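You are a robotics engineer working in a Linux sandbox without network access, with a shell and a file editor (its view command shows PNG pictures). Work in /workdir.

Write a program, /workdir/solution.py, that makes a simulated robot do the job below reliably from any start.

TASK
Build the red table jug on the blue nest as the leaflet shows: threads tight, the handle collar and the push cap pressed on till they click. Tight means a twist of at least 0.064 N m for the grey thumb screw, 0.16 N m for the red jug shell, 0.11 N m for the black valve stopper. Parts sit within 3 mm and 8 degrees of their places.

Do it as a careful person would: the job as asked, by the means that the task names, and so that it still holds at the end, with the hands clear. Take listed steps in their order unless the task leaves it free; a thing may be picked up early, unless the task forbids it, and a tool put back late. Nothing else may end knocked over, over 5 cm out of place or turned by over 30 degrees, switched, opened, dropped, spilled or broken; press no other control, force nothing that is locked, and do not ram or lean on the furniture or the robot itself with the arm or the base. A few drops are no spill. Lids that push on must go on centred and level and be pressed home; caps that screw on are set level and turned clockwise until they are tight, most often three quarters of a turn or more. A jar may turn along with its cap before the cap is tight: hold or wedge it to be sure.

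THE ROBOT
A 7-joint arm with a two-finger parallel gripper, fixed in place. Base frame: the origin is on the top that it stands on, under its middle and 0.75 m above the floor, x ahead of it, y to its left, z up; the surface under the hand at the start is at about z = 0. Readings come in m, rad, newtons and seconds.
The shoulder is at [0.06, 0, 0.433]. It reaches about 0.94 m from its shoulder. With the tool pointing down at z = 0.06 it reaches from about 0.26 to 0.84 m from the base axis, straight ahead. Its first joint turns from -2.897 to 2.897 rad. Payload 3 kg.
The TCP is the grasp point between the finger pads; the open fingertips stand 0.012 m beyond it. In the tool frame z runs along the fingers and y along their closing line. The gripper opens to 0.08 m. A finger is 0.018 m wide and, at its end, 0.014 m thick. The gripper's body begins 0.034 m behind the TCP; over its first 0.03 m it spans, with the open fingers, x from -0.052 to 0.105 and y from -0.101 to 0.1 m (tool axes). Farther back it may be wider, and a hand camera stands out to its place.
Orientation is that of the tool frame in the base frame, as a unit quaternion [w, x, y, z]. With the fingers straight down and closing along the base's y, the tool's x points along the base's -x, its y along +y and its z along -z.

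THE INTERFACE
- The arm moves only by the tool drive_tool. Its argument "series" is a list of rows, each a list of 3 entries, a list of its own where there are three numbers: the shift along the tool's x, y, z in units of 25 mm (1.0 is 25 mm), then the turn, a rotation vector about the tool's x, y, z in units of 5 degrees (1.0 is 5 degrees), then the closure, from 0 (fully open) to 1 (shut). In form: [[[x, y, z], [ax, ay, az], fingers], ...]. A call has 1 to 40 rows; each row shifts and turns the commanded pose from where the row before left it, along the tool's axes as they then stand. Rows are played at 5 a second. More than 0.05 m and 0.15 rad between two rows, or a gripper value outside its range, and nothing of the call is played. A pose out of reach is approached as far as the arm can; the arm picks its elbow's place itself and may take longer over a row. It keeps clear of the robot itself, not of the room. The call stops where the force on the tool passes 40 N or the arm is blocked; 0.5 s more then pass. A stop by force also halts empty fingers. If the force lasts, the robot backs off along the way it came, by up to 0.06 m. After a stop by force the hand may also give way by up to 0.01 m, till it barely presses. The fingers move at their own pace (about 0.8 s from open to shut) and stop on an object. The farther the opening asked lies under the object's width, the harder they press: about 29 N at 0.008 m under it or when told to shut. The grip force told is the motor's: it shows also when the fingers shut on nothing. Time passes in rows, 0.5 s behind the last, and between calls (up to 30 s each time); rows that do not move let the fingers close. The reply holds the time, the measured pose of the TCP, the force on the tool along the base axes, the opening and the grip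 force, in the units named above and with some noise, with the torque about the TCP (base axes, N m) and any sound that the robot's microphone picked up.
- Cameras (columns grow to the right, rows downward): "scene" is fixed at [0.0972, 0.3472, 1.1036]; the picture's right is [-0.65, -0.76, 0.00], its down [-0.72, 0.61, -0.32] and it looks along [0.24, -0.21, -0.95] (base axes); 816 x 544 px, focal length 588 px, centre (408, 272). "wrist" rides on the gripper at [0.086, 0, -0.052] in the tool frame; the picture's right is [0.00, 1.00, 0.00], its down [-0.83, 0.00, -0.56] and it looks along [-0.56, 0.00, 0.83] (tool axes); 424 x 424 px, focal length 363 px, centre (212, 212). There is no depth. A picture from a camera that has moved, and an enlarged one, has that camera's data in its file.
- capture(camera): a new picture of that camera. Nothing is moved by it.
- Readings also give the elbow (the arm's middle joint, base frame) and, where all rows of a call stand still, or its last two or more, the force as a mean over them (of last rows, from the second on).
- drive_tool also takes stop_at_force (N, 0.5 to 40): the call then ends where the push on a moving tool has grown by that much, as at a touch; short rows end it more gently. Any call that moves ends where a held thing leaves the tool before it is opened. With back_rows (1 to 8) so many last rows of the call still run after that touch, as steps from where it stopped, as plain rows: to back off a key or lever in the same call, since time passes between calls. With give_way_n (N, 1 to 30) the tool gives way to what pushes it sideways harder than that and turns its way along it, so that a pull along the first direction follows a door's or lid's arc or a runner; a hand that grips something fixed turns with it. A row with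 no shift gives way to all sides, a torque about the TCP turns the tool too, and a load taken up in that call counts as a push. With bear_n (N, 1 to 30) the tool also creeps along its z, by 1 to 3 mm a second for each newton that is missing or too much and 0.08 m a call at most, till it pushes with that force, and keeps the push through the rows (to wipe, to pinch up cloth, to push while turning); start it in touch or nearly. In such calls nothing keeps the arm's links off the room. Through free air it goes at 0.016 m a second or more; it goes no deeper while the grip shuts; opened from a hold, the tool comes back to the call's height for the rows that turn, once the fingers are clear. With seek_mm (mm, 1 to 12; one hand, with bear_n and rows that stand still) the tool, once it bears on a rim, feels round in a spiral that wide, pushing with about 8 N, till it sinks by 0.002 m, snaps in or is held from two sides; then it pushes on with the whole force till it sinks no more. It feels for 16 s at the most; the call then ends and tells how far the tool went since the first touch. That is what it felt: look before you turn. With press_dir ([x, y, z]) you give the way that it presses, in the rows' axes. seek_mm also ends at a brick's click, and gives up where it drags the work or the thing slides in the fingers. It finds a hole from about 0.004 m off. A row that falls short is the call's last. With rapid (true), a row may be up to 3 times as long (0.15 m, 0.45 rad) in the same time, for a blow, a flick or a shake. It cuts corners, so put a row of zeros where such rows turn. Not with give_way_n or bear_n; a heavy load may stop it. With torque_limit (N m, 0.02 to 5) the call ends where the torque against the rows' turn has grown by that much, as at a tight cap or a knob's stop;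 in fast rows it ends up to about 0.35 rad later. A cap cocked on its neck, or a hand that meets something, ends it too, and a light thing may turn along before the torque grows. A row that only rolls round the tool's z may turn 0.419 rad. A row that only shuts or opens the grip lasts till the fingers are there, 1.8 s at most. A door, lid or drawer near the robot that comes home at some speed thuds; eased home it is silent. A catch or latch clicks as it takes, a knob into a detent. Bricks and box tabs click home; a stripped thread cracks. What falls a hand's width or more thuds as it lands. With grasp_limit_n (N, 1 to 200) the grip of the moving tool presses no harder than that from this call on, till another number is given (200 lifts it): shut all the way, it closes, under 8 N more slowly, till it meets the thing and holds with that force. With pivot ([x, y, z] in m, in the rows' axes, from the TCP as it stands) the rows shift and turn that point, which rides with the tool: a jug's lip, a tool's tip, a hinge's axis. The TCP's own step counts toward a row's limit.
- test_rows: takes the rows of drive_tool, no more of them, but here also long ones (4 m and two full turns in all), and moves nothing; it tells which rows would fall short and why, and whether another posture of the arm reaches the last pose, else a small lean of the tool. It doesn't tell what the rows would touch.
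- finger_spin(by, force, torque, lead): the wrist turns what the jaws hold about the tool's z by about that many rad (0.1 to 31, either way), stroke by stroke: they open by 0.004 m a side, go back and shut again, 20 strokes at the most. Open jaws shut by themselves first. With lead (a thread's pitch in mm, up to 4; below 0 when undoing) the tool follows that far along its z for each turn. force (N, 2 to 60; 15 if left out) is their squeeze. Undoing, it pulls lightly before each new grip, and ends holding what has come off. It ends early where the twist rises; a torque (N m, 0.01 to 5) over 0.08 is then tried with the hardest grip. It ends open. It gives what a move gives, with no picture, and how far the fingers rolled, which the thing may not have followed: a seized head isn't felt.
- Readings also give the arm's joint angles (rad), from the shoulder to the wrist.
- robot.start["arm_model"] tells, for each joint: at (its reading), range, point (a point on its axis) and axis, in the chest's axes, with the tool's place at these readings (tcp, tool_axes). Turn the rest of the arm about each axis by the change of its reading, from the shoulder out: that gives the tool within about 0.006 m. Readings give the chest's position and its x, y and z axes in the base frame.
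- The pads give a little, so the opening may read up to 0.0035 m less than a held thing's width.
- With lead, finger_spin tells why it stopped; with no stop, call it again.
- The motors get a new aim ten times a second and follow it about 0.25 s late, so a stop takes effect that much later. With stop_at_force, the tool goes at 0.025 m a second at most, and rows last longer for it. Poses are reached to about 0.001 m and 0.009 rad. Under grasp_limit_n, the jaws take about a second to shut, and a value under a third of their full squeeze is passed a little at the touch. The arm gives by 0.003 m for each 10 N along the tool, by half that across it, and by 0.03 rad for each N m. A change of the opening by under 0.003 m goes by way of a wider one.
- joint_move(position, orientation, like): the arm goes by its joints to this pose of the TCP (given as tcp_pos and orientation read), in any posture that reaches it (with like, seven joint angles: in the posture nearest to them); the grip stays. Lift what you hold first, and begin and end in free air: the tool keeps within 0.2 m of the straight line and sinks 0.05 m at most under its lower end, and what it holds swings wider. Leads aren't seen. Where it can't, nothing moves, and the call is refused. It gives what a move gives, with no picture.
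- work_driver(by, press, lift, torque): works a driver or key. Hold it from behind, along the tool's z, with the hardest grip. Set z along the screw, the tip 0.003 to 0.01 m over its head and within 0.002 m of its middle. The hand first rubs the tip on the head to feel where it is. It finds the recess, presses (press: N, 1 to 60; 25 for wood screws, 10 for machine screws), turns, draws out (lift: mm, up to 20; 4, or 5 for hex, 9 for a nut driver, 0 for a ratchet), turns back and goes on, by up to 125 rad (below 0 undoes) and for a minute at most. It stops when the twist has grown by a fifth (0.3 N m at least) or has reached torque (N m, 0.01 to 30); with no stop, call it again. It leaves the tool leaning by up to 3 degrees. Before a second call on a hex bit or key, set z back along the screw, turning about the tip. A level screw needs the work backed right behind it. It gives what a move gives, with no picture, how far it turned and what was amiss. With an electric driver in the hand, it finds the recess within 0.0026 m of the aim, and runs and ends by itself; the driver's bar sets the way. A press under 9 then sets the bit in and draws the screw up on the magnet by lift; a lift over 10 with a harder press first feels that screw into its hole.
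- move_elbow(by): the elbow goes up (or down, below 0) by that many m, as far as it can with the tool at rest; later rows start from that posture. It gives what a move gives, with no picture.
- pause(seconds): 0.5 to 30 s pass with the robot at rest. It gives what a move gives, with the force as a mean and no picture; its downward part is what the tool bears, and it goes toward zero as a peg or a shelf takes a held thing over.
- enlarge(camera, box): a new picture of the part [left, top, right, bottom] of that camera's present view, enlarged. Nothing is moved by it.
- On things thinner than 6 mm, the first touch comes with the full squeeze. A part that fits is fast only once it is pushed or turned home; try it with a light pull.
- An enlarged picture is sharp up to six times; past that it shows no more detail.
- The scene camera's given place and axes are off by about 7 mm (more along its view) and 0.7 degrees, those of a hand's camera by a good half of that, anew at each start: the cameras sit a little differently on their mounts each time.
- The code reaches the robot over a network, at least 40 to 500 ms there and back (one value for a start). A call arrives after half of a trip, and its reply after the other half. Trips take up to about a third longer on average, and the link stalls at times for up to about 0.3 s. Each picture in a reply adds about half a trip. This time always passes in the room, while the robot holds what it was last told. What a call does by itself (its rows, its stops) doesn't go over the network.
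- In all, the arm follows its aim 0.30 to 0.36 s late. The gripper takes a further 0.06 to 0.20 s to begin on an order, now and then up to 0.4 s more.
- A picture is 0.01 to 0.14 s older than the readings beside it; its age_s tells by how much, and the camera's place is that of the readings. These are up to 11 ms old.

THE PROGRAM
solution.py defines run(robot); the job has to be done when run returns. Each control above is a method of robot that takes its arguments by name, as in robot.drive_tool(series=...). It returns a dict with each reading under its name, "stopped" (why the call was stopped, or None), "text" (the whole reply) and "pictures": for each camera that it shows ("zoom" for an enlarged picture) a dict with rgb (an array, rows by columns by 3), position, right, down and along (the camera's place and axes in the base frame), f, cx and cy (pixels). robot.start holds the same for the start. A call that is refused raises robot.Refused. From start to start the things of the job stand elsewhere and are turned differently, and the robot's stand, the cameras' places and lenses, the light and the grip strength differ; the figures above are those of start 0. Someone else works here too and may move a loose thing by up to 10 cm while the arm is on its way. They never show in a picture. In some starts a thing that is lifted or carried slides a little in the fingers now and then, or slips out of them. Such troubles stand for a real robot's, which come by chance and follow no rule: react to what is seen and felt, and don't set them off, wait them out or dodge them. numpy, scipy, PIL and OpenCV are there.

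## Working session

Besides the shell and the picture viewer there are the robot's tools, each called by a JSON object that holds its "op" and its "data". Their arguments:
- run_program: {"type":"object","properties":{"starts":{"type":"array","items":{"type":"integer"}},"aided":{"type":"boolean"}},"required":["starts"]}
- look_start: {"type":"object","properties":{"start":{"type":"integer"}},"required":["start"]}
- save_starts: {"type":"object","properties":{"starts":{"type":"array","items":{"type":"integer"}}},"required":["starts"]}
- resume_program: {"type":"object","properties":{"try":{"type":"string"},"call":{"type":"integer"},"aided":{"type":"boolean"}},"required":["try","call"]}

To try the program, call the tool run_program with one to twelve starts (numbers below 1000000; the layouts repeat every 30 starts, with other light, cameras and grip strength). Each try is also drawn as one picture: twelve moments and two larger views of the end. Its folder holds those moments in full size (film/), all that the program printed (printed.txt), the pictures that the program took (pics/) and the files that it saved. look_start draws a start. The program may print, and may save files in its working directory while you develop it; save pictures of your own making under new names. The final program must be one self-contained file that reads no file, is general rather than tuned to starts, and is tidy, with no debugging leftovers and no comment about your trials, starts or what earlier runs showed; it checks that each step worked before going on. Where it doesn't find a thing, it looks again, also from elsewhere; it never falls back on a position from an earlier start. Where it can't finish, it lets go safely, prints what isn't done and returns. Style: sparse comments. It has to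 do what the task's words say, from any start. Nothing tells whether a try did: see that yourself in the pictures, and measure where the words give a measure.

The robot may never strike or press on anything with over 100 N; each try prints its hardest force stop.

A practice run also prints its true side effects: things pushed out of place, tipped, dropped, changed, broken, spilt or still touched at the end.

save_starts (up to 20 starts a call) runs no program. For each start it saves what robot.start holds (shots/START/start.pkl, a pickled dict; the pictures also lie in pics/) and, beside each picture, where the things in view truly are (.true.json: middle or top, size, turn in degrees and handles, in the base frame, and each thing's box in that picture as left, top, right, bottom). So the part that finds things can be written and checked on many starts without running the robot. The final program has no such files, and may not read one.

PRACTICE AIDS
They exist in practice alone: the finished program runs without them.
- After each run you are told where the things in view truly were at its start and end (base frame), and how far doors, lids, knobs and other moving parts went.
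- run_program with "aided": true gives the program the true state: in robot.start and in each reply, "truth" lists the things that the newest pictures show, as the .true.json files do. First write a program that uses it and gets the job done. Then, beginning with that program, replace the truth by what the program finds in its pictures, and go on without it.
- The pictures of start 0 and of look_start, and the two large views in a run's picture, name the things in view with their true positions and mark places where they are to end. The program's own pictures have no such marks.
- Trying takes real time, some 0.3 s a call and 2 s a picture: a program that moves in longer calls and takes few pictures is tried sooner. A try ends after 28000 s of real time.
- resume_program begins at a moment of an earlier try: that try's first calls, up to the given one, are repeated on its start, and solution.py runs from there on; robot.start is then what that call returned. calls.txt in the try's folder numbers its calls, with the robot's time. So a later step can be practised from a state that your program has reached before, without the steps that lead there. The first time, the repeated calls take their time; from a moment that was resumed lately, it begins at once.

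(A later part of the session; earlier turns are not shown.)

```bash
cd /workdir; cat src/i_grasp.py; cat src/d_parts.py
```

```text
# ---------------------------------------------------------------- choosing a hold

@dataclass
class Hold:
    """The tool's pose in a part's frame, the spot that is pinched, its width, the room left beside it,
    and how far the closing fingers sweep the part along to their middle."""
    tool: Pose
    spot: np.ndarray
    width: float
    gap: float = 6 * MM
    sweep: float = 0.0

    @property
    def opening(self):
        return min(self.width + 2 * (self.gap + abs(self.sweep)), 0.08)

    @property
    def stance(self):
        """The tool's pose before the fingers close."""
        return self.tool @ Pose([0, self.sweep, 0])

    @property
    def kind(self):
        """What the hold has in common with those turned about the part's axis."""
        return tuple(np.round([*self.tool.R[2], *(self.tool.inverse() @ self.spot), self.spot[2]], 4))


@dataclass
class Stroke:
    """A clockwise turn of the hand about the upright through a point, from a first pose."""
    axis: np.ndarray
    tool: Pose
    angle: float

    def step(self, angle):
        """The shift and the turn, in the tool's axes, that go on by an angle."""
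        step = self.tool.inverse() @ Pose(self.axis, yawed(-angle)) @ self.tool.shifted(-self.axis)
        return step.p, turn_of(step.R)

    def done(self, pose):
        return (heading(self.tool.R[:, 1]) - heading(pose.R[:, 1]) + 1) % TAU - 1


@cache
def pinch_table(part, fineness):
    """Every way to pinch the part: tool axes, TCP, spot, width, cost and sweep."""
    leans = rolls(np.arange(32 * fineness) * TAU / (32 * fineness), 1)
    turns = np.vstack([pointing(yaw) @ leans for yaw in np.arange(36 * fineness) * TAU / (36 * fineness)])
    rows = []
    for frame, width, depth, cost in part.pinches:
        for aside, beyond, extra in ((0, depth, 0), (5 * MM, 9 * MM, 0.25), (-5 * MM, 9 * MM, 0.25), (0, 8.9 * MM, 0.15)):
            for side in (0, -1, 1) if part in SQUAT else (0,):
                axes, each = frame.R @ turns, np.ones(len(turns))
                rows.append((axes, frame.p - axes @ [aside, 0, beyond], np.outer(each, frame.p), each * width,
                             each * (cost + extra + 1.2 * abs(side)), each * side * (0.04 - width / 2 - 4 * MM)))
    return joined(rows)


def slant_of(axes):
    return np.arccos(np.clip(-axes[..., 2, 2], -1, 1))


def crowding(clearance):
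    """The cost of passing things this closely."""
    return np.interp(clearance, np.array([1.5, 3, 6, 14]) * MM, (1.5, 0.7, 0.3, 0)) if clearance > 1.5 * MM else np.inf


class Planner:
    BACK, LIFT = 50 * MM, 22 * MM

    def __init__(self, mover):
        self.mover, self.room = mover, mover.room
        self.extremes = hand(0.06)[spatial.ConvexHull(hand(0.06)).vertices]
        self.reset()

    def reset(self):
        """shunned: the tool's axes in holds that failed. choosy: whether the collar's handle, on which it swings, is no hold for fitting it."""
        self.shunned, self.fineness, self.choosy = [], 1, True

    def candidates(self, part, pose, end, steepest):
        """Holds that keep the palm clear and leave the hand no more slanted than that at the end, by rising cost."""
        axes, points, spots, widths, costs, sweeps = pinch_table(part, self.fineness)
        turns = pose.R @ axes
        slants, last, stances = slant_of(turns), slant_of(end.R @ axes), pose @ points + sweeps[:, None] * turns[..., 1]
        costs = costs + 0.6 * slants + 0.8 * last + 1.5 * np.abs(turns[:, 2, 1])
        for failed in self.shunned:
            costs += np.interp((turns * failed).sum((1, 2)), (2.3, 2.9), (0, 1.2))
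        standing, lying = pose.p[2] == 0 and pose.tilt < 0.01, min(pose.tilt, end.tilt) > 1
        usable = np.flatnonzero((slants < 1.35) & (last < steepest) & ((sweeps == 0) | standing) & ((widths <= part.width) | lying))
        usable = usable[stances[usable, 2] + (turns[usable, 2] @ self.extremes.T).min(1) > self.room.floor + MM]
        corners = self.extremes[self.extremes[:, 2] < -0.036]
        for batch in np.array_split(usable[np.argsort(costs[usable])], len(usable) // 300 + 1) if len(usable) else ():
            clearance = self.room.distance(stances[batch, None] + corners @ turns[batch].transpose(0, 2, 1), (part,), 2 * MM)
            for i in batch[clearance.min(1) > 1.5 * MM]:
                yield costs[i], Hold(Pose(points[i], axes[i]), spots[i], widths[i], 4 * MM, sweeps[i])

    def picks(self, part, pose, end, steepest, wanted):
        """The wanted holds that the hand can take, by rising cost."""
        waiting = []
        for i, (cost, hold) in zip(range(2000), self.candidates(part, pose, end, steepest)):
            while waiting and waiting[0][0] <= cost + 0.1:
                yield heapq.heappop(waiting)[::2]
            if wanted(hold) and self.mover.kinematics.roomy(pose @ hold.stance):
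                holds = [hold] if hold.sweep else [replace(hold, gap=gap) for gap in (6 * MM, 3 * MM)]
                extra, hold = min((self.squeeze(part, pose, hold) for hold in holds), key=lambda pair: pair[0])
                strain, joints = self.reach(pose @ hold.stance) if extra < np.inf else (0, None)
                if joints is not None:
                    heapq.heappush(waiting, (cost + extra + strain, i, hold))
        while waiting:
            yield heapq.heappop(waiting)[::2]

    def squeeze(self, part, pose, hold):
        """The cost of the narrows that the open hand passes on its way to the hold."""
        way = spread([hold.stance.backed(share * self.BACK) for share in (0, 0.3, 0.6, 1)], hand(hold.opening))
        if part.shape.distance(way[:3]).min() < 1.6 * MM:
            return np.inf, hold
        cost = 0.35 * (hold.gap < 4 * MM)
        if part is COLLAR and hold.width == part.width:
            # Let go, it sinks a little, and mustn't then hang on the fingers.
            cost += np.interp(SNAGS.distance(way[:3] + 4 * MM * UP).min(), (0, 4 * MM), (1.2, 0))
        way = np.r_[pose @ way, pose.raised(self.LIFT) @ way[:1]]
        return cost + crowding(self.room.distance(way, (part,)).min()), hold

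    def reach(self, tool):
        """The cost of the arm's posture, and the joint angles for the pose from which the hand advances to this one."""
        mover, there = self.mover, self.mover.posture(tool)
        joints = None if there is None else mover.onward(tool.backed(self.BACK), there)
        if joints is None:
            return np.inf, None
        return mover.kinematics.strain(joints) + np.interp(mover.forearm_clearance(there), (0, 25 * MM), (0.5, 0)), joints

    def landing(self, part, hold, targets, height, grace=0.0):
        """The cost of the best target for a part held so that comes down from a height, the target, and the joint angles above it.
        The grace is how much nearer than planned the hand may pass things."""
        mover, opened, options = self.mover, hand(hold.width + 7 * MM), [(np.inf, -1, None, None)]
        for i, target in enumerate(targets):
            tool = target @ hold.tool
            if all(mover.kinematics.roomy(tool.raised(rise)) for rise in np.linspace(0, max(height + 12 * MM, 35 * MM), 4)):
                way = [tool.raised(2.5 * MM + DROPS.get(part, 0)), tool.raised(20 * MM), tool.backed(15 * MM), tool.backed(40 * MM)]
                clearance = self.room.clearance(spread(way, opened), (part,)) + grace
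                cost = crowding(clearance[0]) + crowding(clearance[1:].min())
                if part is COLLAR and self.room.distance(tool.raised(MM) @ fingers(hold.width - 2 * MM), (part,)).min() + grace < 2 * MM:
                    continue
                joints = mover.posture(tool) if cost < min(options)[0] else None
                over = None if joints is None else mover.onward(tool.raised(height + 12 * MM), joints)
                if over is not None:
                    cost += mover.kinematics.strain(np.array([joints, over])).max() + 0.02 * np.abs(over - mover.arm.joints).sum()
                    options.append((cost, i, target, over))
        cost, _, target, joints = min(options)
        return cost, target, joints

    def plan(self, part, pose, targets, steepest):
        """A hold that serves both to pick the part up and to set it down at one of the targets, or None."""
        fitting = targets[0].p[2] > 0.1 or part is SHELL
        height = part.entry + 4 * MM if fitting else 16 * MM
        tries, patience = collections.Counter(), 2 if part.shape.round and len(targets) > 4 else 36
        least, chosen = np.inf, None

        def wanted(hold):
            return tries[hold.kind] < patience and (hold.width == part.width or not (fitting and self.choosy))

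        for cost, hold in self.picks(part, pose, targets[0], steepest, wanted):
            if cost + 0.5 > least or tries.total() > (120 if chosen is None else 40):
                break
            if wanted(hold):
                tries[hold.kind] += 1
                cost += self.landing(part, hold, targets, height)[0]
                if cost < least:
                    least, chosen = cost, hold
        return chosen

    def stroke(self, part):
        """The widest free stroke for screwing the part down, or None. The hand leans only if it must."""
        spot = self.room.pose(part) @ (UP * part.spot) * [1, 1, 0] + UP * (part.seat + part.spot)
        jug, step = [thing for thing in STEPS if self.room.in_jug(thing)], 0.07
        outline, found = np.vstack([hand(part.width + 9 * MM), PALM + 7 * MM * UP]), Stroke(spot, None, 0.5)
        for lean in (0, 0.25, 0.4, 0.55):
            aside = 5 * MM * (lean > 0)
            depth = 12 * MM - (12 * MM - part.depth - (9 * MM - aside) * np.sin(lean)) / np.cos(lean)
            poses = [Pose(spot, pointing(heading(spot) + angle, lean)) @ Pose([aside, 0, -depth]) for angle in np.arange(3.15, -1.6, -step)]
            free = self.room.distance(spread(poses, outline), jug).min(1) > 7 * MM
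            for i in np.flatnonzero(free):
                joints = self.mover.posture(poses[i])
                free[i] = joints is not None and abs(joints[2]) < 0.5 and self.mover.kinematics.roomy(poses[i].raised(0.035))
            for run, in ndimage.find_objects(ndimage.label(free)[0]):
                angle = min((run.stop - run.start - 3) * step, 4.3)
                if angle > found.angle:
                    found = Stroke(spot, poses[run.start], angle)
            if found.angle > 1.3:
                break
        return found if found.tool else None

    def poke(self, part):
        """The tool's pose with the fingertips on the middle of the part's top."""
        top = self.room.pose(part) @ (UP * part.top)
        for lean, swing in itertools.product((0, 0.2, 0.35, 0.5), (0, 0.5, -0.5, 1, -1, 1.5, 2, 2.5)):
            tool = Pose(top, pointing(heading(top) + swing, lean)) @ Pose([7 * MM * (lean > 0), 0, -12 * MM])
            if (self.room.distance(tool @ hand(part.width), (part,)).min() > 5 * MM
                    and self.mover.posture(tool) is not None and self.mover.posture(tool.raised(0.03)) is not None):
                return tool
        raise NoWay(f"no room to press the {part.name}")
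# ---------------------------------------------------------------- the jug and the bench (mm)

class Thing:
    """mark: the height of a section that shows its colour from all sides."""

    def __init__(self, name, colour, mark, *solids):
        self.name, self.colour, self.mark, self.shape = name, colour, mark * MM, Shape(*solids)


class Part(Thing):
    """seat: the height of its foot in the jug. entry: how far it slides in.
    band: the height and width at which it is pinched, and how far that spot lies beyond the TCP."""

    def __init__(self, name, colour, seat, entry, band, *solids):
        super().__init__(name, colour, band[0], *solids)
        self.seat, self.entry = seat * MM, entry * MM
        self.spot, self.width, self.depth = np.array(band) * MM
        self.pinches = [(Pose(UP * self.spot), self.width, self.depth, 0.0)]
        self.top = solids[0].top


FOOT = Part("jug foot", "black", 12, 6, (18, 31, 6),
            Lathe((0, 0), (42.5, 0), (44.3, 2.1), (45.5, 10.5), (45.9, 16.6), (43.2, 17.5), (43.2, 24.9), (42, 26.6), (39.9, 26.6),
                  (39.9, 6.7), (38, 4.7), (15.8, 4.7), (15.8, 22.2), (10.7, 22.2), (10.7, 11.3), (0, 11.3), plain=(5, 11, 14)),
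            Block((-17.1, -17.1, 0), (17.1, 17.1, 10.3)))
SCREW = Part("thumb screw", "grey", 25.3, 11, (17, 31, 8),
             Lathe((0, 0), (9.1, 0), (9.1, 9.4), (16.1, 9.4), (15.8, 19.2), (15.1, 20.5), (5, 20.5), (5, 23.8), (4, 25.3), (0, 25.3),
                   plain=(4,)))
CUSHION = Part("cushion", "brown", 45.5, 5, (12, 57, 5),
               Lathe((5.4, 0.8), (27.3, 0), (28.6, 1.6), (28.6, 19.1), (26.1, 19.1), (26.1, 7), (5.4, 7), plain=(5,)))
LINER = Part("glass liner", "steel", 51.8, 14, (104, 37, 3),
             Lathe((0, 0), (25, 0), (27.3, 10.5), (34.8, 33.3), (35.1, 50), (34.6, 70), (28.5, 83.2), (18.6, 92), (18.5, 112.2),
                   (14.5, 112.2), (14.5, 80), (0, 80), plain=(10,)))
GASKET = Part("neck gasket", "white", 156.2, 8.5, (6, 44, 8.5),
              Lathe((18.7, 1), (22.1, 0), (22.1, 10), (21, 11.2), (14.4, 11.2), (14.4, 8.2), (18.7, 8.2)))
SHELL = Part("jug shell", "red", 28, 138, (134, 51, 3),
             Lathe((44.5, 0), (46.4, 0.6), (48.7, 24), (48.6, 50.5), (45.5, 80.7), (40, 103.8), (31.1, 121.6), (25.6, 121.6),
                   (25.6, 142.6), (14.5, 142.6), (14.5, 138), (23, 138), (23, 119), (38, 100), (44.5, 50), plain=(10,)))
RING = Part("trim ring", "yellow", 149.3, 21, (4.5, 59, 9), Lathe((26.3, 0), (29.5, 0), (29.5, 9.2), (26.3, 9.2)))
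STRAINER = Part("tea strainer", "steel", 135.2, 36, (41, 36.4, 8),
                Lathe((0, 0), (12.8, 0), (13.1, 35.8), (18, 35.8), (18.1, 45.5), (16.9, 45.5), (16.9, 37.5), (12.5, 37.5),
                      (12.2, 2.2), (0, 2.2)))
HANDLE = Rod((-28, 0, 22.7, 5.7), (-45, 0, 29.5, 5.7), (-67, 0, 19, 5.7), (-76, 0, -6.4, 5.7), (-76, 0, -42, 5.7),
             (-71, 0, -68.5, 5.7))
SPOUT = (Rod((29, 7, 30, 5.5), (49.4, 2.5, 34.8, 1.7)), Rod((29, -7, 30, 5.5), (49.4, -2.5, 34.8, 1.7)),
         Rod((29, 0, 26.5, 5.5), (47, 0, 32.5, 1.7)))
COLLAR = Part("handle collar", "black", 158, 22, (23, 59, 3),
              Lathe((27, 0), (29.5, 0), (29.5, 34.8), (18.8, 34.8), (18.8, 14.6), (27, 14.6), plain=(5,)), HANDLE, *SPOUT)
SNAGS = Shape(HANDLE, *SPOUT)
STOPPER = Part("valve stopper", "black", 182.4, 10, (18, 48.4, 7),
               Lathe((4.6, 0), (16.8, 0.4), (16.8, 11.3), (24.4, 11.3), (24.1, 22.5), (10, 22.8), (9.7, 28.6), (7.7, 28.6),
                     (7.4, 22.4), (4.6, 22.4)))
PIN = Part("valve pin", "yellow", 187.3, 24, (26.5, 14, 8),
           Lathe((0, 0), (3, 0), (3.9, 1.3), (3.9, 18.5), (7, 18.5), (7, 29.6), (6.1, 30.6), (0, 30.6)))
CAP = Part("push cap", "red", 205.7, 12, (11, 28.8, 6),
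           Lathe((0, 0), (13.2, 0), (14.5, 0.8), (14.5, 15.1), (13.1, 17.2), (0, 17.8), plain=(3,)))

# Each part in the leaflet's order, with the part that it is centred on.
STEPS = {FOOT: None, SCREW: FOOT, CUSHION: SCREW, LINER: CUSHION, GASKET: LINER, SHELL: FOOT, RING: SHELL,
         STRAINER: SHELL, COLLAR: SHELL, STOPPER: COLLAR, PIN: STOPPER, CAP: PIN}
# How far above its seat a part rests before it is screwed down or clicked on.
PROUD = {SCREW: 3.8 * MM, SHELL: 4.7 * MM, STOPPER: 2.8 * MM, COLLAR: 2 * MM, CAP: 5 * MM}
# How far a part is left to drop from an upright hand, as the fingertips can't follow it all the way.
DROPS = {PIN: 2.4 * MM}
# The twist asked for, the twist aimed at (N m), the pitch and the thread's length in radians.
THREADS = {SCREW: (0.064, 0.13, 1.5 * MM, 12.4), SHELL: (0.16, 0.25, 3 * MM, 9.2), STOPPER: (0.11, 0.16, 2.5 * MM, 5.8)}
CLICKS = (COLLAR, CAP)
# Parts that go into an opening; the others go over something.
PLUGS = (SCREW, LINER, STRAINER, STOPPER, PIN)
# Parts that slide on the mat without tipping over.
SQUAT = (CUSHION, GASKET, RING, STOPPER, CAP)

RING.pinches += [(Pose(UP * height * MM), RING.width, RING.depth, 0.2) for height in (5.6, 6.6)]
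COLLAR.pinches += [(Pose(UP * height * MM), COLLAR.width, 0, 0.1) for height in (5, 9, 12)]
COLLAR.pinches += [(Pose((a + b) / 2, turn([0, np.arctan2(*(a - b)[::2]), 0])), 11.4 * MM, 3 * MM, 0.9)
                   for a, b in zip(HANDLE.knots[1:], HANDLE.knots[2:])]
# Rough holds for a toppled part: from any side, the closing fingers swing it into line.
PIN.pinches += [(Pose(UP * PIN.top / 2, turn([0, -tilt, 0])), 32 * MM, 8.5 * MM, 1.0) for tilt in (1.41, 1.57)]
STRAINER.pinches += [(Pose(UP * STRAINER.top / 2, turn([0, -1.43, 0])), 54 * MM, 5 * MM, 1.0)]

BOLTS = np.array([(x, y, 16.1) for x in (-53, 53) for y in (-53, 53)]) * MM
NEST = Shape(Block((-65, -65, 0), (65, 65, 11.8), 2), Block((-11, -11, 0), (11, 11, 17.8)),
             Marks(*[circle(4.85 * MM, z, 18, (x, y)) for x, y, z in BOLTS]))
POST = Thing("post", "white", 8, Lathe((0, 0), (25, 0), (25, 96), (0, 96)), Block((-42, -42, 0), (42, 42, 8)))
LEAFLET = Shape(Wedge(*[(x, y, z) for x in (-213, 213) for y, z in ((-4, 0), (148, 270), (196, 270), (196, 0))]))
# The leaflet's front edge, its sides and the frame printed along them.
SHEET = Shape(Marks(segment(*np.array([(-210, 0, 0), (210, 0, 0)]) * MM),
                    *[segment(*np.array([(x, 0, 0), (x, 152, 263)]) * MM) for x in (-212, -201, 201, 212)]))
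STAND = Shape(Block((-190, -130, 0), (145, 220, 100)))
POLE = Shape(Rod((-150, 170, 0, 35), (-150, 170, 1500, 35)))
COLUMN = Shape(Rod((50, 0, 100, 100), (60, 0, 430, 90)))
```

```bash
cd /workdir; cat src/k_build.py
```

```text
# ---------------------------------------------------------------- building

def nudges(step, turns=()):
    """Small steps round a place, the nearest first."""
    yield Pose()
    for ring in (1, 2):
        yield from (Pose(R=yawed(ring * angle)) for angle in turns)
        yield from (Pose(ring * step * spoke(k * TAU / (6 * ring))) for k in np.arange(6 * ring) * 5 % (6 * ring))


class Builder:
    def __init__(self, robot):
        self.arm, self.room = Arm(robot), Room()
        self.mover = Mover(self.arm, self.room)
        self.eyes = Eyes(self.mover)
        self.survey, self.hands = Survey(self.eyes), Hands(self.eyes)
        self.planner = self.hands.planner
        self.built, self.last_seen, self.shifted = [], {}, set()
        self.moving, self.upset = None, False

    def build(self):
        for tries_left in (2, 1, 0):
            try:
                self.survey.look_round()
                break
            except (Trouble, self.arm.robot.Refused) as trouble:
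                log('TROUBLE', type(trouble).__name__, trouble)  #D
                if not tries_left:
                    raise trouble
                self.arm.rest()
        log('DUMP', 'room')  #D
        for part in STEPS:
            log('=====', part.name)  #D
            log('DUMP', 'step')  #D
            self.upset = part in (RING, COLLAR, STOPPER, CAP)  #D
            self.install(part)
            self.built.append(part)
        self.mover.rise(0.36)

    def install(self, part):
        self.planner.reset()
        self.arm.sounds.clear()
        self.shifted.clear()
        for _ in range(16):
            try:
                if self.upset:
                    self.confirm_jug()
                if self.advance(part):
                    return
            except Lost:
                raise
            except (Trouble, self.arm.robot.Refused) as trouble:
                log('TROUBLE', type(trouble).__name__, trouble)  #D
                self.recover(trouble)
        raise Trouble(f"the {part.name} couldn't be fitted")

    def advance(self, part):
        """Takes the next step toward having the part in the jug; tells whether it is in."""
        room = self.room
        for other in self.loose():
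            if other not in room.things and (other in self.last_seen or other is COLLAR or other is part):
                self.moving = None
                self.find_again(other, self.last_seen.pop(other, None), other is part)
        if self.placed(part):
            return self.fasten(part)
        blocker = self.obstructing(part) or (self.hemmed_in() if part is LINER else None)
        if blocker is not None:
            self.shifted.add(blocker)
            self.move(blocker, self.parkings(blocker))
        elif not self.move(part, self.stations(part)):
            self.make_room(part)
        return False

    def find_again(self, part, near, due):
        """Looks for a part that was moved or dropped. The one that is due may have fallen onto the jug."""
        if due and near is not None and np.linalg.norm((near - self.survey.nest.p)[:2]) < 0.06:
            self.room.put(part, self.seat(part).raised(PROUD.get(part, 0)))
                return self.inspect(part)
        self.survey.relocate(part, near)

    def recover(self, trouble):
        hands, part, self.upset = self.hands, self.moving, SHELL in self.built
        self.planner.shunned.append(hands.last_try)
        self.arm.rest()
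        if hands.holding:
            try:
                return self.put_aside()
            except Trouble as again:
                log('TROUBLE again', again)  #D
                self.arm.rest()
        if hands.holding:
            hands.lower(0.0, 3 * MM)
        if hands.part is not None:
            self.last_seen[part] = hands.carried.p
        elif isinstance(trouble, Gone) and part in self.room.things:
            self.last_seen[part] = self.room.things.pop(part)[1] @ part.shape.core
        hands.let_go()
        self.arm.rest(1.5)

    def confirm_jug(self):
        """Makes sure after a mishap that the jug still stands on the nest."""
        pose = self.room.pose(SHELL)
        core = pose @ SHELL.shape.core
        self.mover.rise(0.25)
        views = self.eyes.orbit(core, 0.42, (-0.6, 0.5, 1.6), skip=list(self.room.things))
        log('JUG', len(views), Search(views, SHELL, core, 0.01).match(pose, 5 * MM).score)  #D
        if len(views) > 1 and Search(views, SHELL, core, 0.01).match(pose, 5 * MM).score < 0.15:
            raise Lost("the jug has been knocked off its nest")
        self.upset = False

    # -- where parts belong

    def loose(self):
        return [part for part in STEPS if part not in self.built]

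    def top(self, part):
        return self.room.pose(part) @ (UP * part.top)

    def seat(self, part):
        nest = self.survey.nest
        centre = nest.p if STEPS[part] is None else self.top(STEPS[part])
        # Tightening the stopper takes up the foot's play and turns the collar clockwise by about this much.
        return Pose([*centre[:2], part.seat], nest.R @ yawed(0.02 * (part is COLLAR)))

    def errors(self, part):
        """How far the part lies beside its seat, above it, and askew."""
        pose, seat = self.room.pose(part), self.seat(part)
        middle = UP * min(part.top, 0.05)
        return (np.linalg.norm((pose @ middle - seat @ middle)[:2]), (pose @ middle - seat @ middle)[2],
                pose.gap(seat)[1] if part is COLLAR else pose.tilt)

    def slew(self, part):
        """How far the part is turned against its seat."""
        return heading(self.seat(part).R.T @ self.room.pose(part).R[:, 0])

    def placed(self, part):
        if part in CLICKS and self.arm.latched:
            return part is CAP or abs(self.slew(part)) < 0.1
        beside, above, askew = self.errors(part)
        return beside < 3 * MM and -5 * MM < above < PROUD.get(part, 0) + 2.2 * MM and askew < 0.09

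    def inspect(self, part):
        """Measures a part on the jug from two sides, and from two more if it isn't plain to see."""
        pose, side = self.room.pose(part), heading(-self.arm.pose.R[:, 0]) - heading(self.survey.nest.p)
        top, side = pose @ (UP * part.top), np.clip(wrap(side - 0.8) + 0.8, -1.6, 3.2)
        size, views = 0.2 if part is COLLAR else max(0.08, 3 * part.width / 2, 0.12 * (part is FOOT)), []
        onward, jug = 1 if side < 0.8 else -1, [part for part in STEPS if self.room.in_jug(part)]
        for swings, distance, doubtful in (((0, 1.8), 0.15, False), ((2.6, 0.9), 0.21, True)):
            for yaw in heading(top) + side + onward * np.array(swings):
                if self.eyes.aim(top, max(distance, 0.19 * (part is COLLAR)), yaw, 0.1, skip=jug):
                    views.append(self.eyes.shoot(top, size + 0.07 * doubtful))
            find = best(self.sightings(part, pose, views, doubtful) if views else [])
            if find.pose is not None: log('inspect', part.name, find.pose.p / MM, 'top', find.pose @ (UP * part.top) / MM, np.degrees(find.pose.tilt), np.degrees(heading(find.pose.R[:, 0])), [find.score])  #D
            if find.score > (0.55 if doubtful else 0.66):
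                return self.room.put(part, find.pose)
        raise Gone(f"the {part.name} isn't on the jug")

    def sightings(self, part, pose, views, askew):
        """Fits of a part on the jug, scored by its edges and, unless it outgrows the pictures, by its colour."""
        search, seat = Search(views, part, pose @ part.shape.core, 0.03), self.seat(part)
        headings = turned(seat, 90) if part is COLLAR else [pose]
        guesses = [(pose, 3 * MM, 0.04, 0), (pose, 7 * MM, 0.3, 0.06)]
        if part is COLLAR:
            upright = best(search.match(guess, 0, np.arange(8) * 2 * MM) for guess in headings).pose
            guesses += [(upright, 3 * MM, 0.04, 0), (upright, 7 * MM, 0.3, 0.06)]
        if askew and part.top < 0.1:
            leaning = [Pose(guess.p, turn(tilt * spoke(side)) @ guess.R) for guess in headings[::5]
                       for tilt in ((0.4,) if part is COLLAR else (0.4, 0.9, 1.5)) for side in np.arange(6) * TAU / 6]
            finds = [search.match(guess, 0.012, np.arange(5) * 5 * MM) for guess in leaning]
            guesses += [(search.climb(find, 0.15, 0.07).pose, 3 * MM, 0.07, 0.05) for find in leading(finds, 3, 0.4)]
        for guess, shift, tilt, cost in guesses:
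            play = [shift, shift, shift, tilt, tilt, 0.08 * (part in (FOOT, COLLAR))]
            found, score = refit(views, part.shape, guess, play, Pose(guess @ (UP * part.top)), self.room.near(pose @ (UP * part.top), part))
            yield Find(score - cost + (min(search.match(found, 2 * MM).score, 0.2) if part.top < 0.1 else 0.2), found)

    # -- moving parts

    def move(self, part, stations):
        """Takes the part to the first of the stations that a hold can be found for; tells whether there was one."""
        self.moving = part
        if part is FOOT and self.room.pose(part).tilt < 0.2:
            self.square_foot()
        for put, targets, steepest in stations:
            hold = self.planner.plan(part, self.room.pose(part), targets, steepest) if targets else None
            if hold is not None:
                log('move', part.name, put.__name__, 'slant', slant_of(self.room.pose(part).R @ hold.tool.R), slant_of(targets[0].R @ hold.tool.R), 'spot', hold.spot / MM, hold.gap / MM, hold.sweep / MM)  #D
                self.hands.pick(part, hold)
                put(part, targets)
                return True
        return False

    def square_foot(self):
        pose = self.room.pose(FOOT)
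        views = self.eyes.orbit(pose.p + 0.01 * UP, 0.21, (-0.8, 0.7, 2.2), 0.12, (FOOT, "clutter"))
        pose, score = refit(views, Shape(FOOT.shape.solids[0]), pose, self.survey.STANDING, screens=self.room.near(pose.p, FOOT)) if views else (pose, 0)
        log('foot', pose.p / MM, score)  #D
        if score < 0.3:
            raise Gone("the foot has moved")
        self.room.put(FOOT, squared(views, pose, np.radians(np.arange(1, 100, 1.5))))

    def stations(self, part):
        """Where to take the part next: the way to set it down, the poses that will do, and the hand's greatest slant there."""
        seat, tilt = self.seat(part), self.room.pose(part).tilt
        seats = turned(seat, 4 if part is FOOT else 12)
        if part is COLLAR:
            yield self.insert, [seat], 0.5
            if self.room.in_jug(part) and abs(self.slew(part)) > 0.6:
                # Where the hand can't turn it round at once, it goes by stages.
                for share in (0.35, 0.5, 0.7):
                    yield self.rest_on_neck, [seat @ Pose(UP * PROUD[part], yawed(share * self.slew(part)))], 0.5
            yield from self.parkings(part)
        elif tilt < 0.5:
            yield self.insert, seats, 0.95
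        else:
            # A part that has toppled is stood up first, but for the pin, which would topple again.
            self.planner.fineness, parkings = 2, self.parkings(part)
            yield from [next(parkings), (self.insert, seats, 1.7)][::-1 if part is PIN else 1]
            yield from parkings

    def parkings(self, part):
        """Stations on the free mat: upright if the part can stand, else on its side. The collar can hang on the jug."""
        if part is COLLAR and STRAINER in self.built:
            yield self.rest_on_neck, turned(self.seat(part).raised(PROUD[part]), 24), 1.75
        spots, shape = self.free_spots(part), part.shape
        rests = [axes for axes in shape.rests if abs(axes[2, 2]) < 0.5]
        if shape.round:
            yield self.park, [pose for spot in spots for pose in turned(Pose(spot), 8)], 1.7
            # On its side, it is best taken up again with its top toward the camera's side of the hand.
            axes = rests[0] if rests else turn([0, np.pi / 2, 0])
            poses = [shape.resting(yawed(heading(-spot) + swing) @ axes, spot) for spot in spots for swing in (-0.4, 0.4, 1.2, 2)]
            poses = [pose for pose in poses if any(self.planner.picks(part, pose, Pose(), 1.7, lambda hold: True))] or poses
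            for roll in np.arange(6) * TAU / 6:
                yield self.park, [pose @ Pose(R=yawed(roll)) for pose in poses], 1.3
        else:
            for axes in sorted(rests, key=lambda axes: -axes[2] @ self.room.pose(part).R[2] if part in self.room.things else 0):
                yield self.park, [shape.resting(pose.R @ axes, spot) for spot in spots for pose in turned(Pose(), 8)], 1.15

    def free_spots(self, part):
        survey, span = self.survey, part.shape.span
        here = (self.room.pose(part) if part in self.room.things else self.hands.carried).p
        spots = survey.places()[30:-30:6, 30:-30:6].reshape(-1, 3)
        room = self.room.distance(spots + 0.01 * UP, (part,), 0.2) - span
        costs = (np.linalg.norm(spots - here, axis=1) + 3 * np.abs(np.linalg.norm(spots, axis=1) - 0.52)
                 + 12 * np.maximum(0.07 - room, 0) + 8 * np.maximum(0.2 + span - np.linalg.norm(spots - survey.nest.p, axis=1), 0))
        chosen = []
        for i in np.argsort(costs):
            if room[i] > 0.015 and len(chosen) < 3 and all(np.linalg.norm(spots[i] - other) > 0.08 for other in chosen):
                chosen.append(spots[i])
        return chosen

    def obstructing(self, part):
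        """A loose part that lies over this one, or where it is to go."""
        places = [self.seat(part).raised(height) for height in (0, 0.01, 0.02, 0.04)]
        if part is not COLLAR:
            places += [self.room.pose(part).raised(height) for height in (0.006, 0.012, 0.024, 0.04)]
        points = spread(places, part.shape.skin)
        for other in self.loose():
            if other is not part and other in self.room.things and other not in self.shifted:
                if other.shape.distance(self.room.pose(other).inverse() @ points).min() < (6 if other is COLLAR else 0.5) * MM:
                    return other
        return None

    def hemmed_in(self):
        """A part that the hand will hardly get at, once the jug has grown beside it."""
        room, present = self.room, self.room.things
        room.things = dict(present)
        try:
            for part in self.loose():
                if part in present and part not in self.shifted and np.linalg.norm(room.pose(part).p - self.survey.nest.p) < 0.3:
                    picks = self.planner.picks(part, room.pose(part), room.pose(part), 1.15, lambda hold: True)
                    if next(picks, [np.inf])[0] > (2.6 if part is COLLAR else 1.9):
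                        return part
                room.things[part] = part.shape, self.seat(part)
            return None
        finally:
            room.things = present

    def make_room(self, part, possible=None):
        """Moves aside whatever keeps the hand from the part or from the jug."""
        things = self.room.things
        ends = (self.room.pose(part).p, self.survey.nest.p)
        gaps = {other: min(np.linalg.norm((things[other][1] @ other.shape.middle - end)[:2]) for end in ends) - other.shape.span
                for other in self.loose() if other is not part and other in things}
        near = sorted((other for other in gaps if gaps[other] < 0.13), key=gaps.get)
        if possible is None:
            def possible():
                return any(self.planner.plan(part, self.room.pose(part), targets, steepest) for _, targets, steepest in self.stations(part))
        for other in [*near, "tall", "clutter"]:
            if other in things:
                entry = things.pop(other)
                helps = possible()
                log('make room', getattr(other, 'name', other), helps)  #D
                if helps and other not in gaps:
                    return
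                things[other] = entry
                if helps and self.move(other, self.parkings(other)):
                    return
        if self.planner.fineness == 1:
            self.planner.fineness, self.planner.choosy = 2, False
            return
        for other in [part] * (not self.room.in_jug(part)) + near:
            if other not in self.shifted:
                self.shifted.add(other)
                if self.move(other, self.parkings(other)):
                    return
        if self.room.in_jug(part) or "doubted" in self.shifted:
            raise Lost(f"the {part.name} can't be got at")
        self.shifted.add("doubted")
        self.moving = part
        raise Gone(f"the {part.name} may lie otherwise")

    def put_aside(self):
        hands, part = self.hands, self.hands.part
        if self.room.distance(hands.carried @ part.shape.skin).min() < 10 * MM:
            self.mover.slide(self.arm.pose.raised(min(part.entry, 0.03)), step=0.012)
        for put, targets, _ in self.parkings(part):
            if targets and slant_of(targets[0].R @ hands.hold.tool.R) < 1.75 and self.planner.landing(part, hands.hold, targets, 26 * MM)[1]:
                return put(part, targets)
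        raise NoWay(f"no room to set the {part.name} down")

    def park(self, part, targets):
        hands = self.hands
        target = hands.bring(targets, 10 * MM)
        hands.lower(target.p[2] - 6 * MM, force=3)
        hands.release()
        self.planner.choosy &= part is not COLLAR
        pose = self.room.pose(part)
        if pose.tilt > 0.2:
            self.arm.rest(1.5)
            views = self.survey.close_views(part, pose)
            search = Search(views, part, pose @ part.shape.core, 0.015)
            find = confirm(views, part, search.climb(search.match(pose, 0.012), 0.1), self.survey.ASKEW, self.room)
            if not self.survey.accept(part, find):
                raise Gone(f"the {part.name} has rolled away")

    def rest_on_neck(self, part, targets):
        """Leaves the collar loose on the jug's neck, from where it can be taken from above."""
        target = self.hands.bring(targets, part.entry + 4 * MM)
        self.grope(part, target.raised(-PROUD[part]), part.entry + 6 * MM, 4.5 * MM, self.ease)
        self.hands.release(target.raised(-MM))
        self.inspect(part)

    def insert(self, part, targets):
        hands = self.hands
        target = hands.bring(targets, part.entry + 4 * MM)
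        if part is SHELL:
            # Its neck has to pass the gasket before its rim meets the foot.
            self.grope(part, Pose([*self.top(GASKET)[:2], part.seat + 13 * MM], target.R), 11 * MM, 1.5 * MM, self.sink)
        drop = DROPS.get(part, 0) * (1 + 1.5 * slant_of(self.arm.pose.R))
        slack = 2.5 * MM + PROUD.get(part, 0) * (part not in CLICKS) + drop
        self.grope(part, target, min(part.entry + 4 * MM, 40 * MM), slack, self.sink)
        hands.release()
        self.inspect(part)

    def grope(self, part, target, start, slack, descend):
        """Lowers the part to within the slack of the target. Where it lands too high, it is led by the torque or feels round."""
        hands, touches, pattern = self.hands, [], nudges(0.9 * MM, (0.07, -0.07) * (part is FOOT))
        below = GASKET if target.p[2] > part.seat + 10 * MM else STEPS[part]
        rim = self.top(below)[2] if below else NEST.high[2]
        if hands.carried.p[2] > target.p[2] + start + 2 * MM:
            hands.lower(target.p[2] + start, 4 * MM)
        height = hands.carried.p[2] - target.p[2]
        for count in range(26):
            if height < slack or (part in CLICKS and self.arm.latched):
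                return
            lead = hands.lead(rim) if count % 8 in (1, 2, 3, 4) else None
            if self.arm.force[2] > 1.5 or touches:
                height += 3 * MM
                self.mover.slide(self.arm.pose.raised(3 * MM), step=0.004)
            if count % 4 == 1:
                hands.review(pushed=True)
            if count == 25:
                nudge, height = min(touches, key=lambda touch: touch[0])[1], max(touch[0] for touch in touches) + 2 * MM
            elif lead is not None:
                nudge = Pose(np.clip((hands.carried.p - target.p) * [1, 1, 0] + MM * lead, -4 * MM, 4 * MM) @ target.R)
            else:
                nudge = next(pattern, Pose())
            hands.hover(target @ nudge, height)
            height = descend(part, target.p[2], slack)
            touches.append((height, nudge))
            log('touch', target.R @ nudge.p / MM, height / MM, (hands.carried.p - target.p) / MM, self.arm.force)  #D
        if height > slack + 4.5 * MM:
            raise Trouble(f"the {part.name} doesn't go in")

    def ease(self, part, level, slack):
        """One light try at lowering the part to just within the slack; returns how far above the level it stays."""
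        hands = self.hands
        for _ in range(4):
            hands.lower(level + slack - 1.5 * MM, 0.6 * MM, 2)
            if hands.carried.p[2] < level + slack:
                break
            hands.bear(3, [self.arm.row()] * 4)
            if self.arm.force[2] > 1.5:
                break
        return hands.carried.p[2] - level

    def sink(self, part, level, slack):
        """One try at lowering the part all the way; returns how far above the level it stays."""
        hands = self.hands
        if part is COLLAR and self.ease(part, level, 4.5 * MM) > 4.5 * MM:
            return hands.carried.p[2] - level
        for _ in range(3):
            hands.lower(level - 3 * MM)
            hands.bear(6 if part in CLICKS else 4)
            if hands.carried.p[2] < level + slack or self.arm.force[2] > 2.5:
                break
        for force in (10, 16):
            if part in CLICKS and not self.arm.latched and hands.carried.p[2] < level + PROUD[part] + 2 * MM:
                hands.bear(force)
        hands.feel()
        return hands.carried.p[2] - level

    def fasten(self, part):
        """Screws a placed part down or presses it home, and tells whether it then sits on its seat."""
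        self.moving = part
        if part in THREADS:
            stroke = self.planner.stroke(part)
            if stroke is None:
                self.make_room(part, lambda: self.planner.stroke(part))
                return False
            log('arc', stroke.angle, np.pi - stroke.tool.tilt)  #D
            self.hands.screw(part, stroke)
            self.room.put(part, self.room.pose(part).raised(part.seat - self.room.pose(part).p[2]))
            self.inspect(part)
            if "pop" in self.arm.sounds and not self.arm.latched:
                self.hands.press(part)
        elif part in CLICKS and not self.arm.latched:
            self.hands.press(part)
            self.inspect(part)
            if not self.arm.latched:
                raise Trouble(f"the {part.name} doesn't click")
        beside, above, askew = self.errors(part)
        return part in CLICKS or (beside < 3 * MM and above < 2.2 * MM and askew < 0.1)


def run(robot):
    builder = Builder(robot)
    try:
        builder.build()
        print("The jug is built.")
    except (Trouble, robot.Refused, ValueError, IndexError, KeyError, cv2.error) as trouble:
        if not isinstance(trouble, (Trouble, robot.Refused)): raise  #D
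        print(f"Stopped, as {trouble}. Not fitted: {', '.join(part.name for part in builder.loose())}.")
        with contextlib.suppress(Trouble, robot.Refused):
            builder.hands.let_go()
            builder.mover.rise(0.3)
```

```bash
cd /workdir; cat src/j_hands.py; ls runs/052_start249; cat dev/redo.py; cat dev/trace.py
```

```text
# ---------------------------------------------------------------- picking, placing, turning

def squared(views, pose, angles):
    """The foot's pose, turned by that angle at which the square over its socket lies best on the edges seen."""
    body, square = (Shape(solid) for solid in FOOT.shape.solids)
    places, scores = [pose @ Pose(R=yawed(angle)) for angle in angles], []
    for place in places:
        traces = [Trace(view, square, place, MM, screens=[(body, place)]) for view in views]
        support = sum(trace.support(np.zeros(len(trace.points)), 0.4 * MM) for trace in traces)
        scores.append(support / max(sum(len(trace.points) for trace in traces), 1))
    return places[np.argmax(ndimage.gaussian_filter1d(scores, 1.5) + 0.05 * (angles == 0))]


class Hands:
    def __init__(self, eyes):
        self.eyes, self.mover, self.arm, self.room = eyes, eyes.mover, eyes.arm, eyes.mover.room
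        self.planner = Planner(self.mover)
        self.part = self.hold = self.edges = self.down = self.mount = None
        self.screwed, self.last_try = 0.0, self.arm.pose.R

    def pick(self, part, hold):
        arm, self.last_try = self.arm, self.room.pose(part).R @ hold.tool.R
        pose = self.approach(part, hold)
        arm.grip()
        tool = pose.inverse() @ arm.pose
        tool.p += tool.R[:, 1] * (tool.R[:, 1] @ (hold.spot - tool.p))
        width = hold.width if hold.width <= part.width else max(arm.width, 9 * MM)
        self.part, self.hold, self.screwed = part, replace(hold, tool=tool, width=width), 0.0
        del self.room.things[part]
        self.feel()
        if part is COLLAR and arm.latched:
            self.unclip()
        self.take_note()
        self.mover.slide(arm.pose.raised(Planner.LIFT), step=0.012)
        self.review()

    def approach(self, part, hold):
        """Brings the open fingers round the part, looking twice on the way, since it may be moved meanwhile."""
        arm, views = self.arm, []
        pose = first = self.room.pose(part)
        arm.open_to(hold.opening)
        self.mover.travel((pose @ hold.stance).backed(Planner.BACK), self.planner.reach(pose @ hold.stance)[1])
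        rise, loose = (0, 0) if first.p[2] == 0 else (0.7 * MM, 0.02)
        spin = 0.02 if part in (FOOT, COLLAR) or first.tilt > 0.1 else 0
        for play, back in ((4 * MM, 22 * MM), (1.5 * MM, 3 * MM)):
            views.append(self.eyes.shoot(pose @ part.shape.middle, max(3 * part.shape.span, 0.08)))
            pose, score = refit(views, part.shape, pose, [play, play, rise, loose, loose, spin], screens=self.room.near(pose.p, part))
            log('sight', part.name, (pose.p - first.p) / MM, pose.p / MM, score, 0.0)  #D
            if score < 0.34 or np.linalg.norm(pose.p - first.p) > 6 * MM:
                raise Gone(f"the {part.name} has moved")
            if arm.glide((pose @ hold.stance).backed(back), stop_at_force=7)["stopped"]:
                raise Gone(f"the hand met something at the {part.name}")
        arm.settle(pose @ hold.stance)
        if arm.pose.gap(pose @ hold.stance)[0] > 2.5 * MM:
            raise NoWay(f"the hand can't get to the {part.name}")
        return pose

    def unclip(self):
        """Eases a collar that has clicked on askew off its catch; clockwise, so that the shell stays tight."""
        arm, stroke = self.arm, Stroke(self.carried.p, self.arm.pose, 0.6)
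        for _ in range(30):
            arm.drive([arm.row(*stroke.step(stroke.angle / 30))])
            if self.twist(stroke.axis, 2) > 0.7 or not arm.latched:
                break
        if arm.latched:
            raise Lost("the handle collar has clicked on askew")

    @property
    def holding(self):
        return self.part is not None and -5 * MM < self.arm.width - self.hold.width < 2.5 * MM

    @property
    def carried(self):
        return self.arm.pose @ self.hold.tool.inverse()

    def feel(self):
        if not self.holding:
            raise Gone(f"the {self.part.name} isn't in the fingers")

    def seatings(self, view, shape, play, swings=(0,), ways=(-UP,)):
        """Fits of the held part, from where it is thought to sit and swung from there about the closing line.
        Great changes count against a fit, most of all shifts off the ways that the part is urged."""
        frame = Pose(self.carried @ self.hold.spot, self.arm.pose.R)
        for swing in swings:
            guess = frame @ Pose(R=turn([0, swing, 0])) @ frame.inverse() @ self.carried
            found, score = refit([view], shape, guess, np.maximum(play, [0.4 * MM] * 3 + [0.002] * 3), frame)
            shift = found @ self.hold.spot - frame.p
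            aside = max(min(np.linalg.norm(shift - way * max(shift @ way, 0)) for way in ways) - 2 * MM, 0)
            yield Find(score - 2 * np.linalg.norm(shift) - 80 * aside - 0.15 * found.gap(self.carried)[1], found)

    def reseat(self, pose):
        """Takes the pose for that of the held part, but keeps it midway between the fingers."""
        across = self.arm.pose.R[:, 1]
        aside = across @ (pose @ self.hold.spot - self.carried @ self.hold.spot)
        self.hold.tool = pose.shifted(-aside * across).inverse() @ self.arm.pose
        self.mover.load = self.hold.tool.inverse() @ self.part.shape.skin

    def take_note(self):
        """Notes how the part sits and looks between the fingers."""
        view, shape = self.eyes.shoot(), self.part.shape
        self.down, self.mount = -self.arm.pose.R[2], self.arm.pose.inverse() @ view.camera
        find = best(self.seatings(view, shape, np.r_[2 * MM * (1 - np.abs(self.down)) * [1, 0, 1], 0, 0, 0]))
        log('grip', self.part.name, (find.pose.p - self.carried.p) / MM, find.score, self.arm.width / MM, 'at', self.carried.p / MM)  #D
        self.reseat(find.pose if find.score > 0.36 else self.carried)
        self.edges = as_seen(view, shape, self.carried) or shape

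    def review(self, pushed=False):
        """Compares how the part sits between the fingers with how it sat. It may have sunk or been pushed up, swung or spun."""
        self.feel()
        part, view, tool = self.part, self.eyes.shoot(), self.arm.pose
        down, self.down, view.camera = unit(self.down - tool.R[2]), -tool.R[2], tool @ self.mount
        spin = 0.1 * np.abs(self.hold.tool.R[2]) * (part is COLLAR)
        play = np.r_[(2 + 8 * np.abs(down)) * MM * [1, 0, 1], spin + [0, 0.06, 0]]
        for shape in (self.edges, part.shape):
            still = best(self.seatings(view, shape, np.zeros(6)))
            find = best(self.seatings(view, shape, play, np.arange(-3, 4) * 0.1, [tool.R @ down] + [UP] * pushed))
            shift, angle = find.pose.gap(self.carried)
            log('held', part.name, (find.pose.p - self.carried.p) / MM, np.degrees(angle), find.score, still.score, self.arm.width / MM, 'at', self.carried.p / MM)  #D
            if find.score > max(0.38, still.score + 0.07) and shift + 0.03 * angle > 1.2 * MM:
                log('SLID', part.name, (find.pose.p - self.carried.p) / MM, np.degrees(angle))  #D
                self.reseat(find.pose)
            if max(find.score, still.score) > 0.46:
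                break
        if part is FOOT:
            self.reseat(squared([view], self.carried, np.radians(np.arange(-12, 13) * 1.5)))

    def bring(self, targets, height):
        """Carries the part to this height over the best of the targets, and returns that one."""
        for grace in (0, 2 * MM):
            _, target, joints = self.planner.landing(self.part, self.hold, targets, height, grace)
            if target is not None:
                break
        else:
            raise NoWay(f"no room to set the {self.part.name} down")
        self.mover.travel((target @ self.hold.tool).raised(height + 12 * MM), joints)
        self.review()
        self.hover(target, height)
        return target

    def hover(self, target, height):
        self.arm.settle((target @ self.hold.tool).raised(height))
        self.feel()

    def lower(self, height, step=1.2 * MM, force=4):
        """Goes down till the part is at this height or touches something; tells whether it touched."""
        stopped = self.arm.glide(self.arm.pose.raised(height - self.carried.p[2]), step=step, stop_at_force=force)["stopped"]
        self.feel()
        return bool(stopped)

    def bear(self, force, rows=None, **options):
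        """Pushes down, during the rows or else for a moment."""
        reply = self.arm.drive(rows or [self.arm.row()] * 6, bear_n=force, press_dir=(-self.arm.pose.R[2]).tolist(), **options)
        if not rows: log('bear', force, self.arm.pose.p / MM, self.arm.force)  #D
        return reply

    def release(self, rest=None):
        """Opens the fingers and draws back. rest: the pose that the part then sinks to, past the fingers."""
        arm, part = self.arm, self.part
        self.room.put(part, rest or self.carried)
        arm.open_to(self.hold.opening if part is COLLAR else self.hold.width + 7 * MM)
        self.part, self.mover.load = None, np.zeros((0, 3))
        self.mover.slide(*self.ducking(rest) if rest else [arm.pose.backed(35 * MM)], step=0.015)

    def ducking(self, collar):
        """A way back on which the fingers pass under the collar's handle and spout without dragging them along."""
        def clearance(way):
            points = spread(line(*way), hand(self.arm.width))
            return min(SNAGS.distance(collar.inverse() @ points).min(), self.room.clearance(points, (COLLAR,)).min() + 2 * MM, 6 * MM)

        lowered = [self.arm.pose.raised(-drop * MM) for drop in (0, 2, 4, 6, 8, 10)]
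        return max(([low.backed(back), low.backed(40 * MM)] for low in lowered for back in (0, 4 * MM)), key=clearance)

    def let_go(self):
        """Opens the fingers and draws back, whatever state they are in."""
        arm = self.arm
        if arm.closure == 1:
            arm.open_to(min(arm.width + 10 * MM, 0.08))
        self.part, self.mover.load = None, np.zeros((0, 3))
        back = arm.pose.backed(40 * MM)
        if self.room.clearance(back @ hand(arm.width)) >= min(self.room.clearance(arm.pose @ hand(arm.width)), 5 * MM):
            arm.glide(back, step=0.015)

    def press(self, part):
        """Presses on the part's top with the fingertips till it clicks."""
        arm, tool = self.arm, self.planner.poke(part)
        arm.open_to(max(part.width - 25 * MM, 0))
        self.mover.travel(tool.raised(25 * MM))
        arm.settle(tool.raised(6 * MM))
        arm.glide(tool.raised(-6 * MM), step=1.2 * MM, stop_at_force=4)
        for force in (10, 18, 28):
            if not arm.latched:
                self.bear(force)
        self.mover.slide(arm.pose.raised(30 * MM))

    def torque(self, point, readings):
        """The mean torque about a point."""
        arm = self.arm
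        return np.mean([arm.rest()["torque"] + np.cross(arm.pose.p - point, arm.force) for _ in range(readings)], 0)

    def twist(self, axis, readings):
        return self.torque(axis, readings)[2]

    def lead(self, rim):
        """The way to move a part that has landed on one side of a rim at this height, or None if torque and force don't tell."""
        side = np.cross(UP, self.torque(np.r_[self.carried.p[:2], rim], 3)) * (-1 if self.part in PLUGS else 1)
        push = self.arm.force * [1, 1, 0]
        log('lead', side / max(self.arm.force[2], 0.1) / MM, self.arm.force)  #D
        way = unit(side) * (np.linalg.norm(side) > 0.035) + unit(push) * (np.linalg.norm(push) > 1.2)
        return unit(way) if np.linalg.norm(way) > 0.7 and self.arm.force[2] > 1.5 else None

    def screw(self, part, stroke):
        """Turns the part clockwise, stroke by stroke, till it is tight."""
        arm, (_, aim, pitch, length) = self.arm, THREADS[part]
        opening = part.width + 9 * MM
        arm.open_to(opening)
        self.mover.travel(stroke.tool.raised(35 * MM))
        zero, snug, limit = self.twist(stroke.axis, 5), False, max(self.screwed, length) + 1.2 * TAU
        while self.screwed < limit:
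            grip = stroke.tool.raised(max(length - self.screwed, 0) * pitch / TAU + MM)
            if arm.glide(grip, stop_at_force=7)["stopped"]:
                raise Trouble(f"the fingers met something at the {part.name}")
            arm.settle(grip)
            arm.grip()
            if abs(arm.width - part.width) > 4 * MM:
                raise Gone(f"the {part.name} isn't in the fingers")
            if not snug:
                rows, angle = [arm.row()] * 2, 0.0
                while angle < stroke.angle:
                    step = np.interp(self.screwed + angle - length, (-1.2, -0.8, 0.9, 1.5), (0.14, 0.035, 0.035, 0.07))
                    rows.append(arm.row(*stroke.step(step)))
                    angle += step
                snug = bool(self.bear(4, rows, torque_limit=max(0.55 * aim, 0.09))["stopped"])
                log('stroke', self.screwed, stroke.done(arm.pose), stroke.angle, arm.pose.p / MM, arm.force, arm.reply['torque'], snug)  #D
            tight, snug = self.tighten(part, stroke, zero) if snug else (False, False)
            angle = stroke.done(arm.pose)
            self.screwed += angle
            arm.open_to(opening)
            if tight:
                return self.mover.slide(arm.pose.raised(35 * MM), step=0.015)
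            self.mover.slide(arm.pose.raised(grip.p[2] + 2 * MM - arm.pose.p[2]))
            count = int(np.ceil(abs(angle) / (0.35 if stroke.tool.tilt > 3.1 else 0.14))) or 1
            arm.drive([arm.row(*stroke.step(-angle / count))] * count)
            self.mover.check()
        raise Trouble(f"the {part.name} doesn't get tight")

    def tighten(self, part, stroke, zero):
        """Goes on in small steps, measuring the twist; tells whether the part is tight, and whether it is still snug."""
        arm, (asked, aim, _, _), twists = self.arm, THREADS[part], [0.0]
        while stroke.done(arm.pose) < stroke.angle + 0.12:
            arm.drive([arm.row(*stroke.step(0.012 if twists[-1] > 0.04 else 0.02))])
            twists.append(self.twist(stroke.axis, 2) - zero)
            if twists[-1] > aim:
                twists[-1] = 0.4 * twists[-1] + 0.6 * (self.twist(stroke.axis, 3) - zero)
            tight = twists[-1] > aim or (len(twists) > 12 and min(twists[-12:]) > 1.2 * asked) or "pop" in arm.sounds
            if tight or (len(twists) > 12 and max(twists[-6:]) < 0.05):
                log('tight' if tight else 'slack', self.screwed + stroke.done(arm.pose), np.array(twists), zero)  #D
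                return tight, False
        log('steps', np.array(twists))  #D
        return False, True
calls.txt
dump_room_88.pkl
dump_step_130.pkl
dump_step_290.pkl
dump_step_88.pkl
film
film.png
log.pkl
log.txt
pics
printed.txt
solution.py
"""redo.py RUN N: plan the step that began at dump N again and print the postures at the pick."""
from fake import *
run,N=sys.argv[1],sys.argv[2]; n=int(run.split('start')[1]); patch()
b=make(n%30); D=pickle.load(open(f'/workdir/runs/{run}/dump_step_{N}.pkl','rb')); load(b,D); r=b.arm.robot
r.q,r.pose=D['joints'],D['pose']; b.arm.note(r.reply())
b.built=[p for p in STEPS if b.room.in_jug(p)]; part=b.loose()[0]
def say(*a):
    if a[0] in('sight','grip','move','LED'): print(a[:4] if a[0]=='LED' else a[0],b.arm.pose.p/MM,b.arm.joints,round(b.mover.forearm_clearance(b.arm.joints)/MM))
tr=Mover.travel; sw=Mover.swing; ap=Hands.approach
def tr2(s,g,j=None,*a,**k):
    if j is not None and not a and not k: print(" travel",g.p/MM,j,round(s.forearm_clearance(j)/MM))
    tr(s,g,j,*a,**k)
def sw2(s,g,j): print("  swing",g.p/MM,j); sw(s,g,j)
def ap2(s,part,hold):
    j=s.mover.posture(s.room.pose(part)@hold.stance); print(" planned",j,j is not None and round(s.mover.forearm_clearance(j)/MM)); Mover.swing=sw2; r=ap(s,part,hold); Mover.swing=sw; return r
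Mover.travel=tr2; Hands.approach=ap2
jug.LOG[0]=say; b.install(part)
import sys; sys.path.insert(0,'/workdir/dev')
from fake import *
run,N=sys.argv[1],sys.argv[2]; n=int(run.split('start')[1]); patch()
b=make(n%30); D=pickle.load(open(f'/workdir/runs/{run}/dump_step_{N}.pkl','rb')); load(b,D); r=b.arm.robot
r.q,r.pose=D['joints'],D['pose']; b.arm.note(r.reply())
b.built=[p for p in STEPS if b.room.in_jug(p)]; part=b.loose()[0]
m=b.mover
j0=Arm.jump; g0=Arm.glide
def jump(s,goal,q):
    poses,ang=m.sweep(s.joints,q)
    print('jump',goal.p/MM,q,'clear',round(m.room.clearance(spread(poses,m.outline())).min()/MM),'fore',round(min(map(m.forearm_clearance,ang))/MM)); return j0(s,goal,q)
def glide(s,*g,**k):
    r=g0(s,*g,**k); print('glide',len(g),g[-1].p/MM,s.joints,'fore',round(m.forearm_clearance(s.joints)/MM)); return r
Arm.jump=jump; Arm.glide=glide
def say(*a):
    if a[0] in('move','LED','grip','held','wriggle'): print(*map(fmt,a[:5]))
    if a[0]=='touch': sys.exit()
jug.LOG[0]=say; b.install(part)
```

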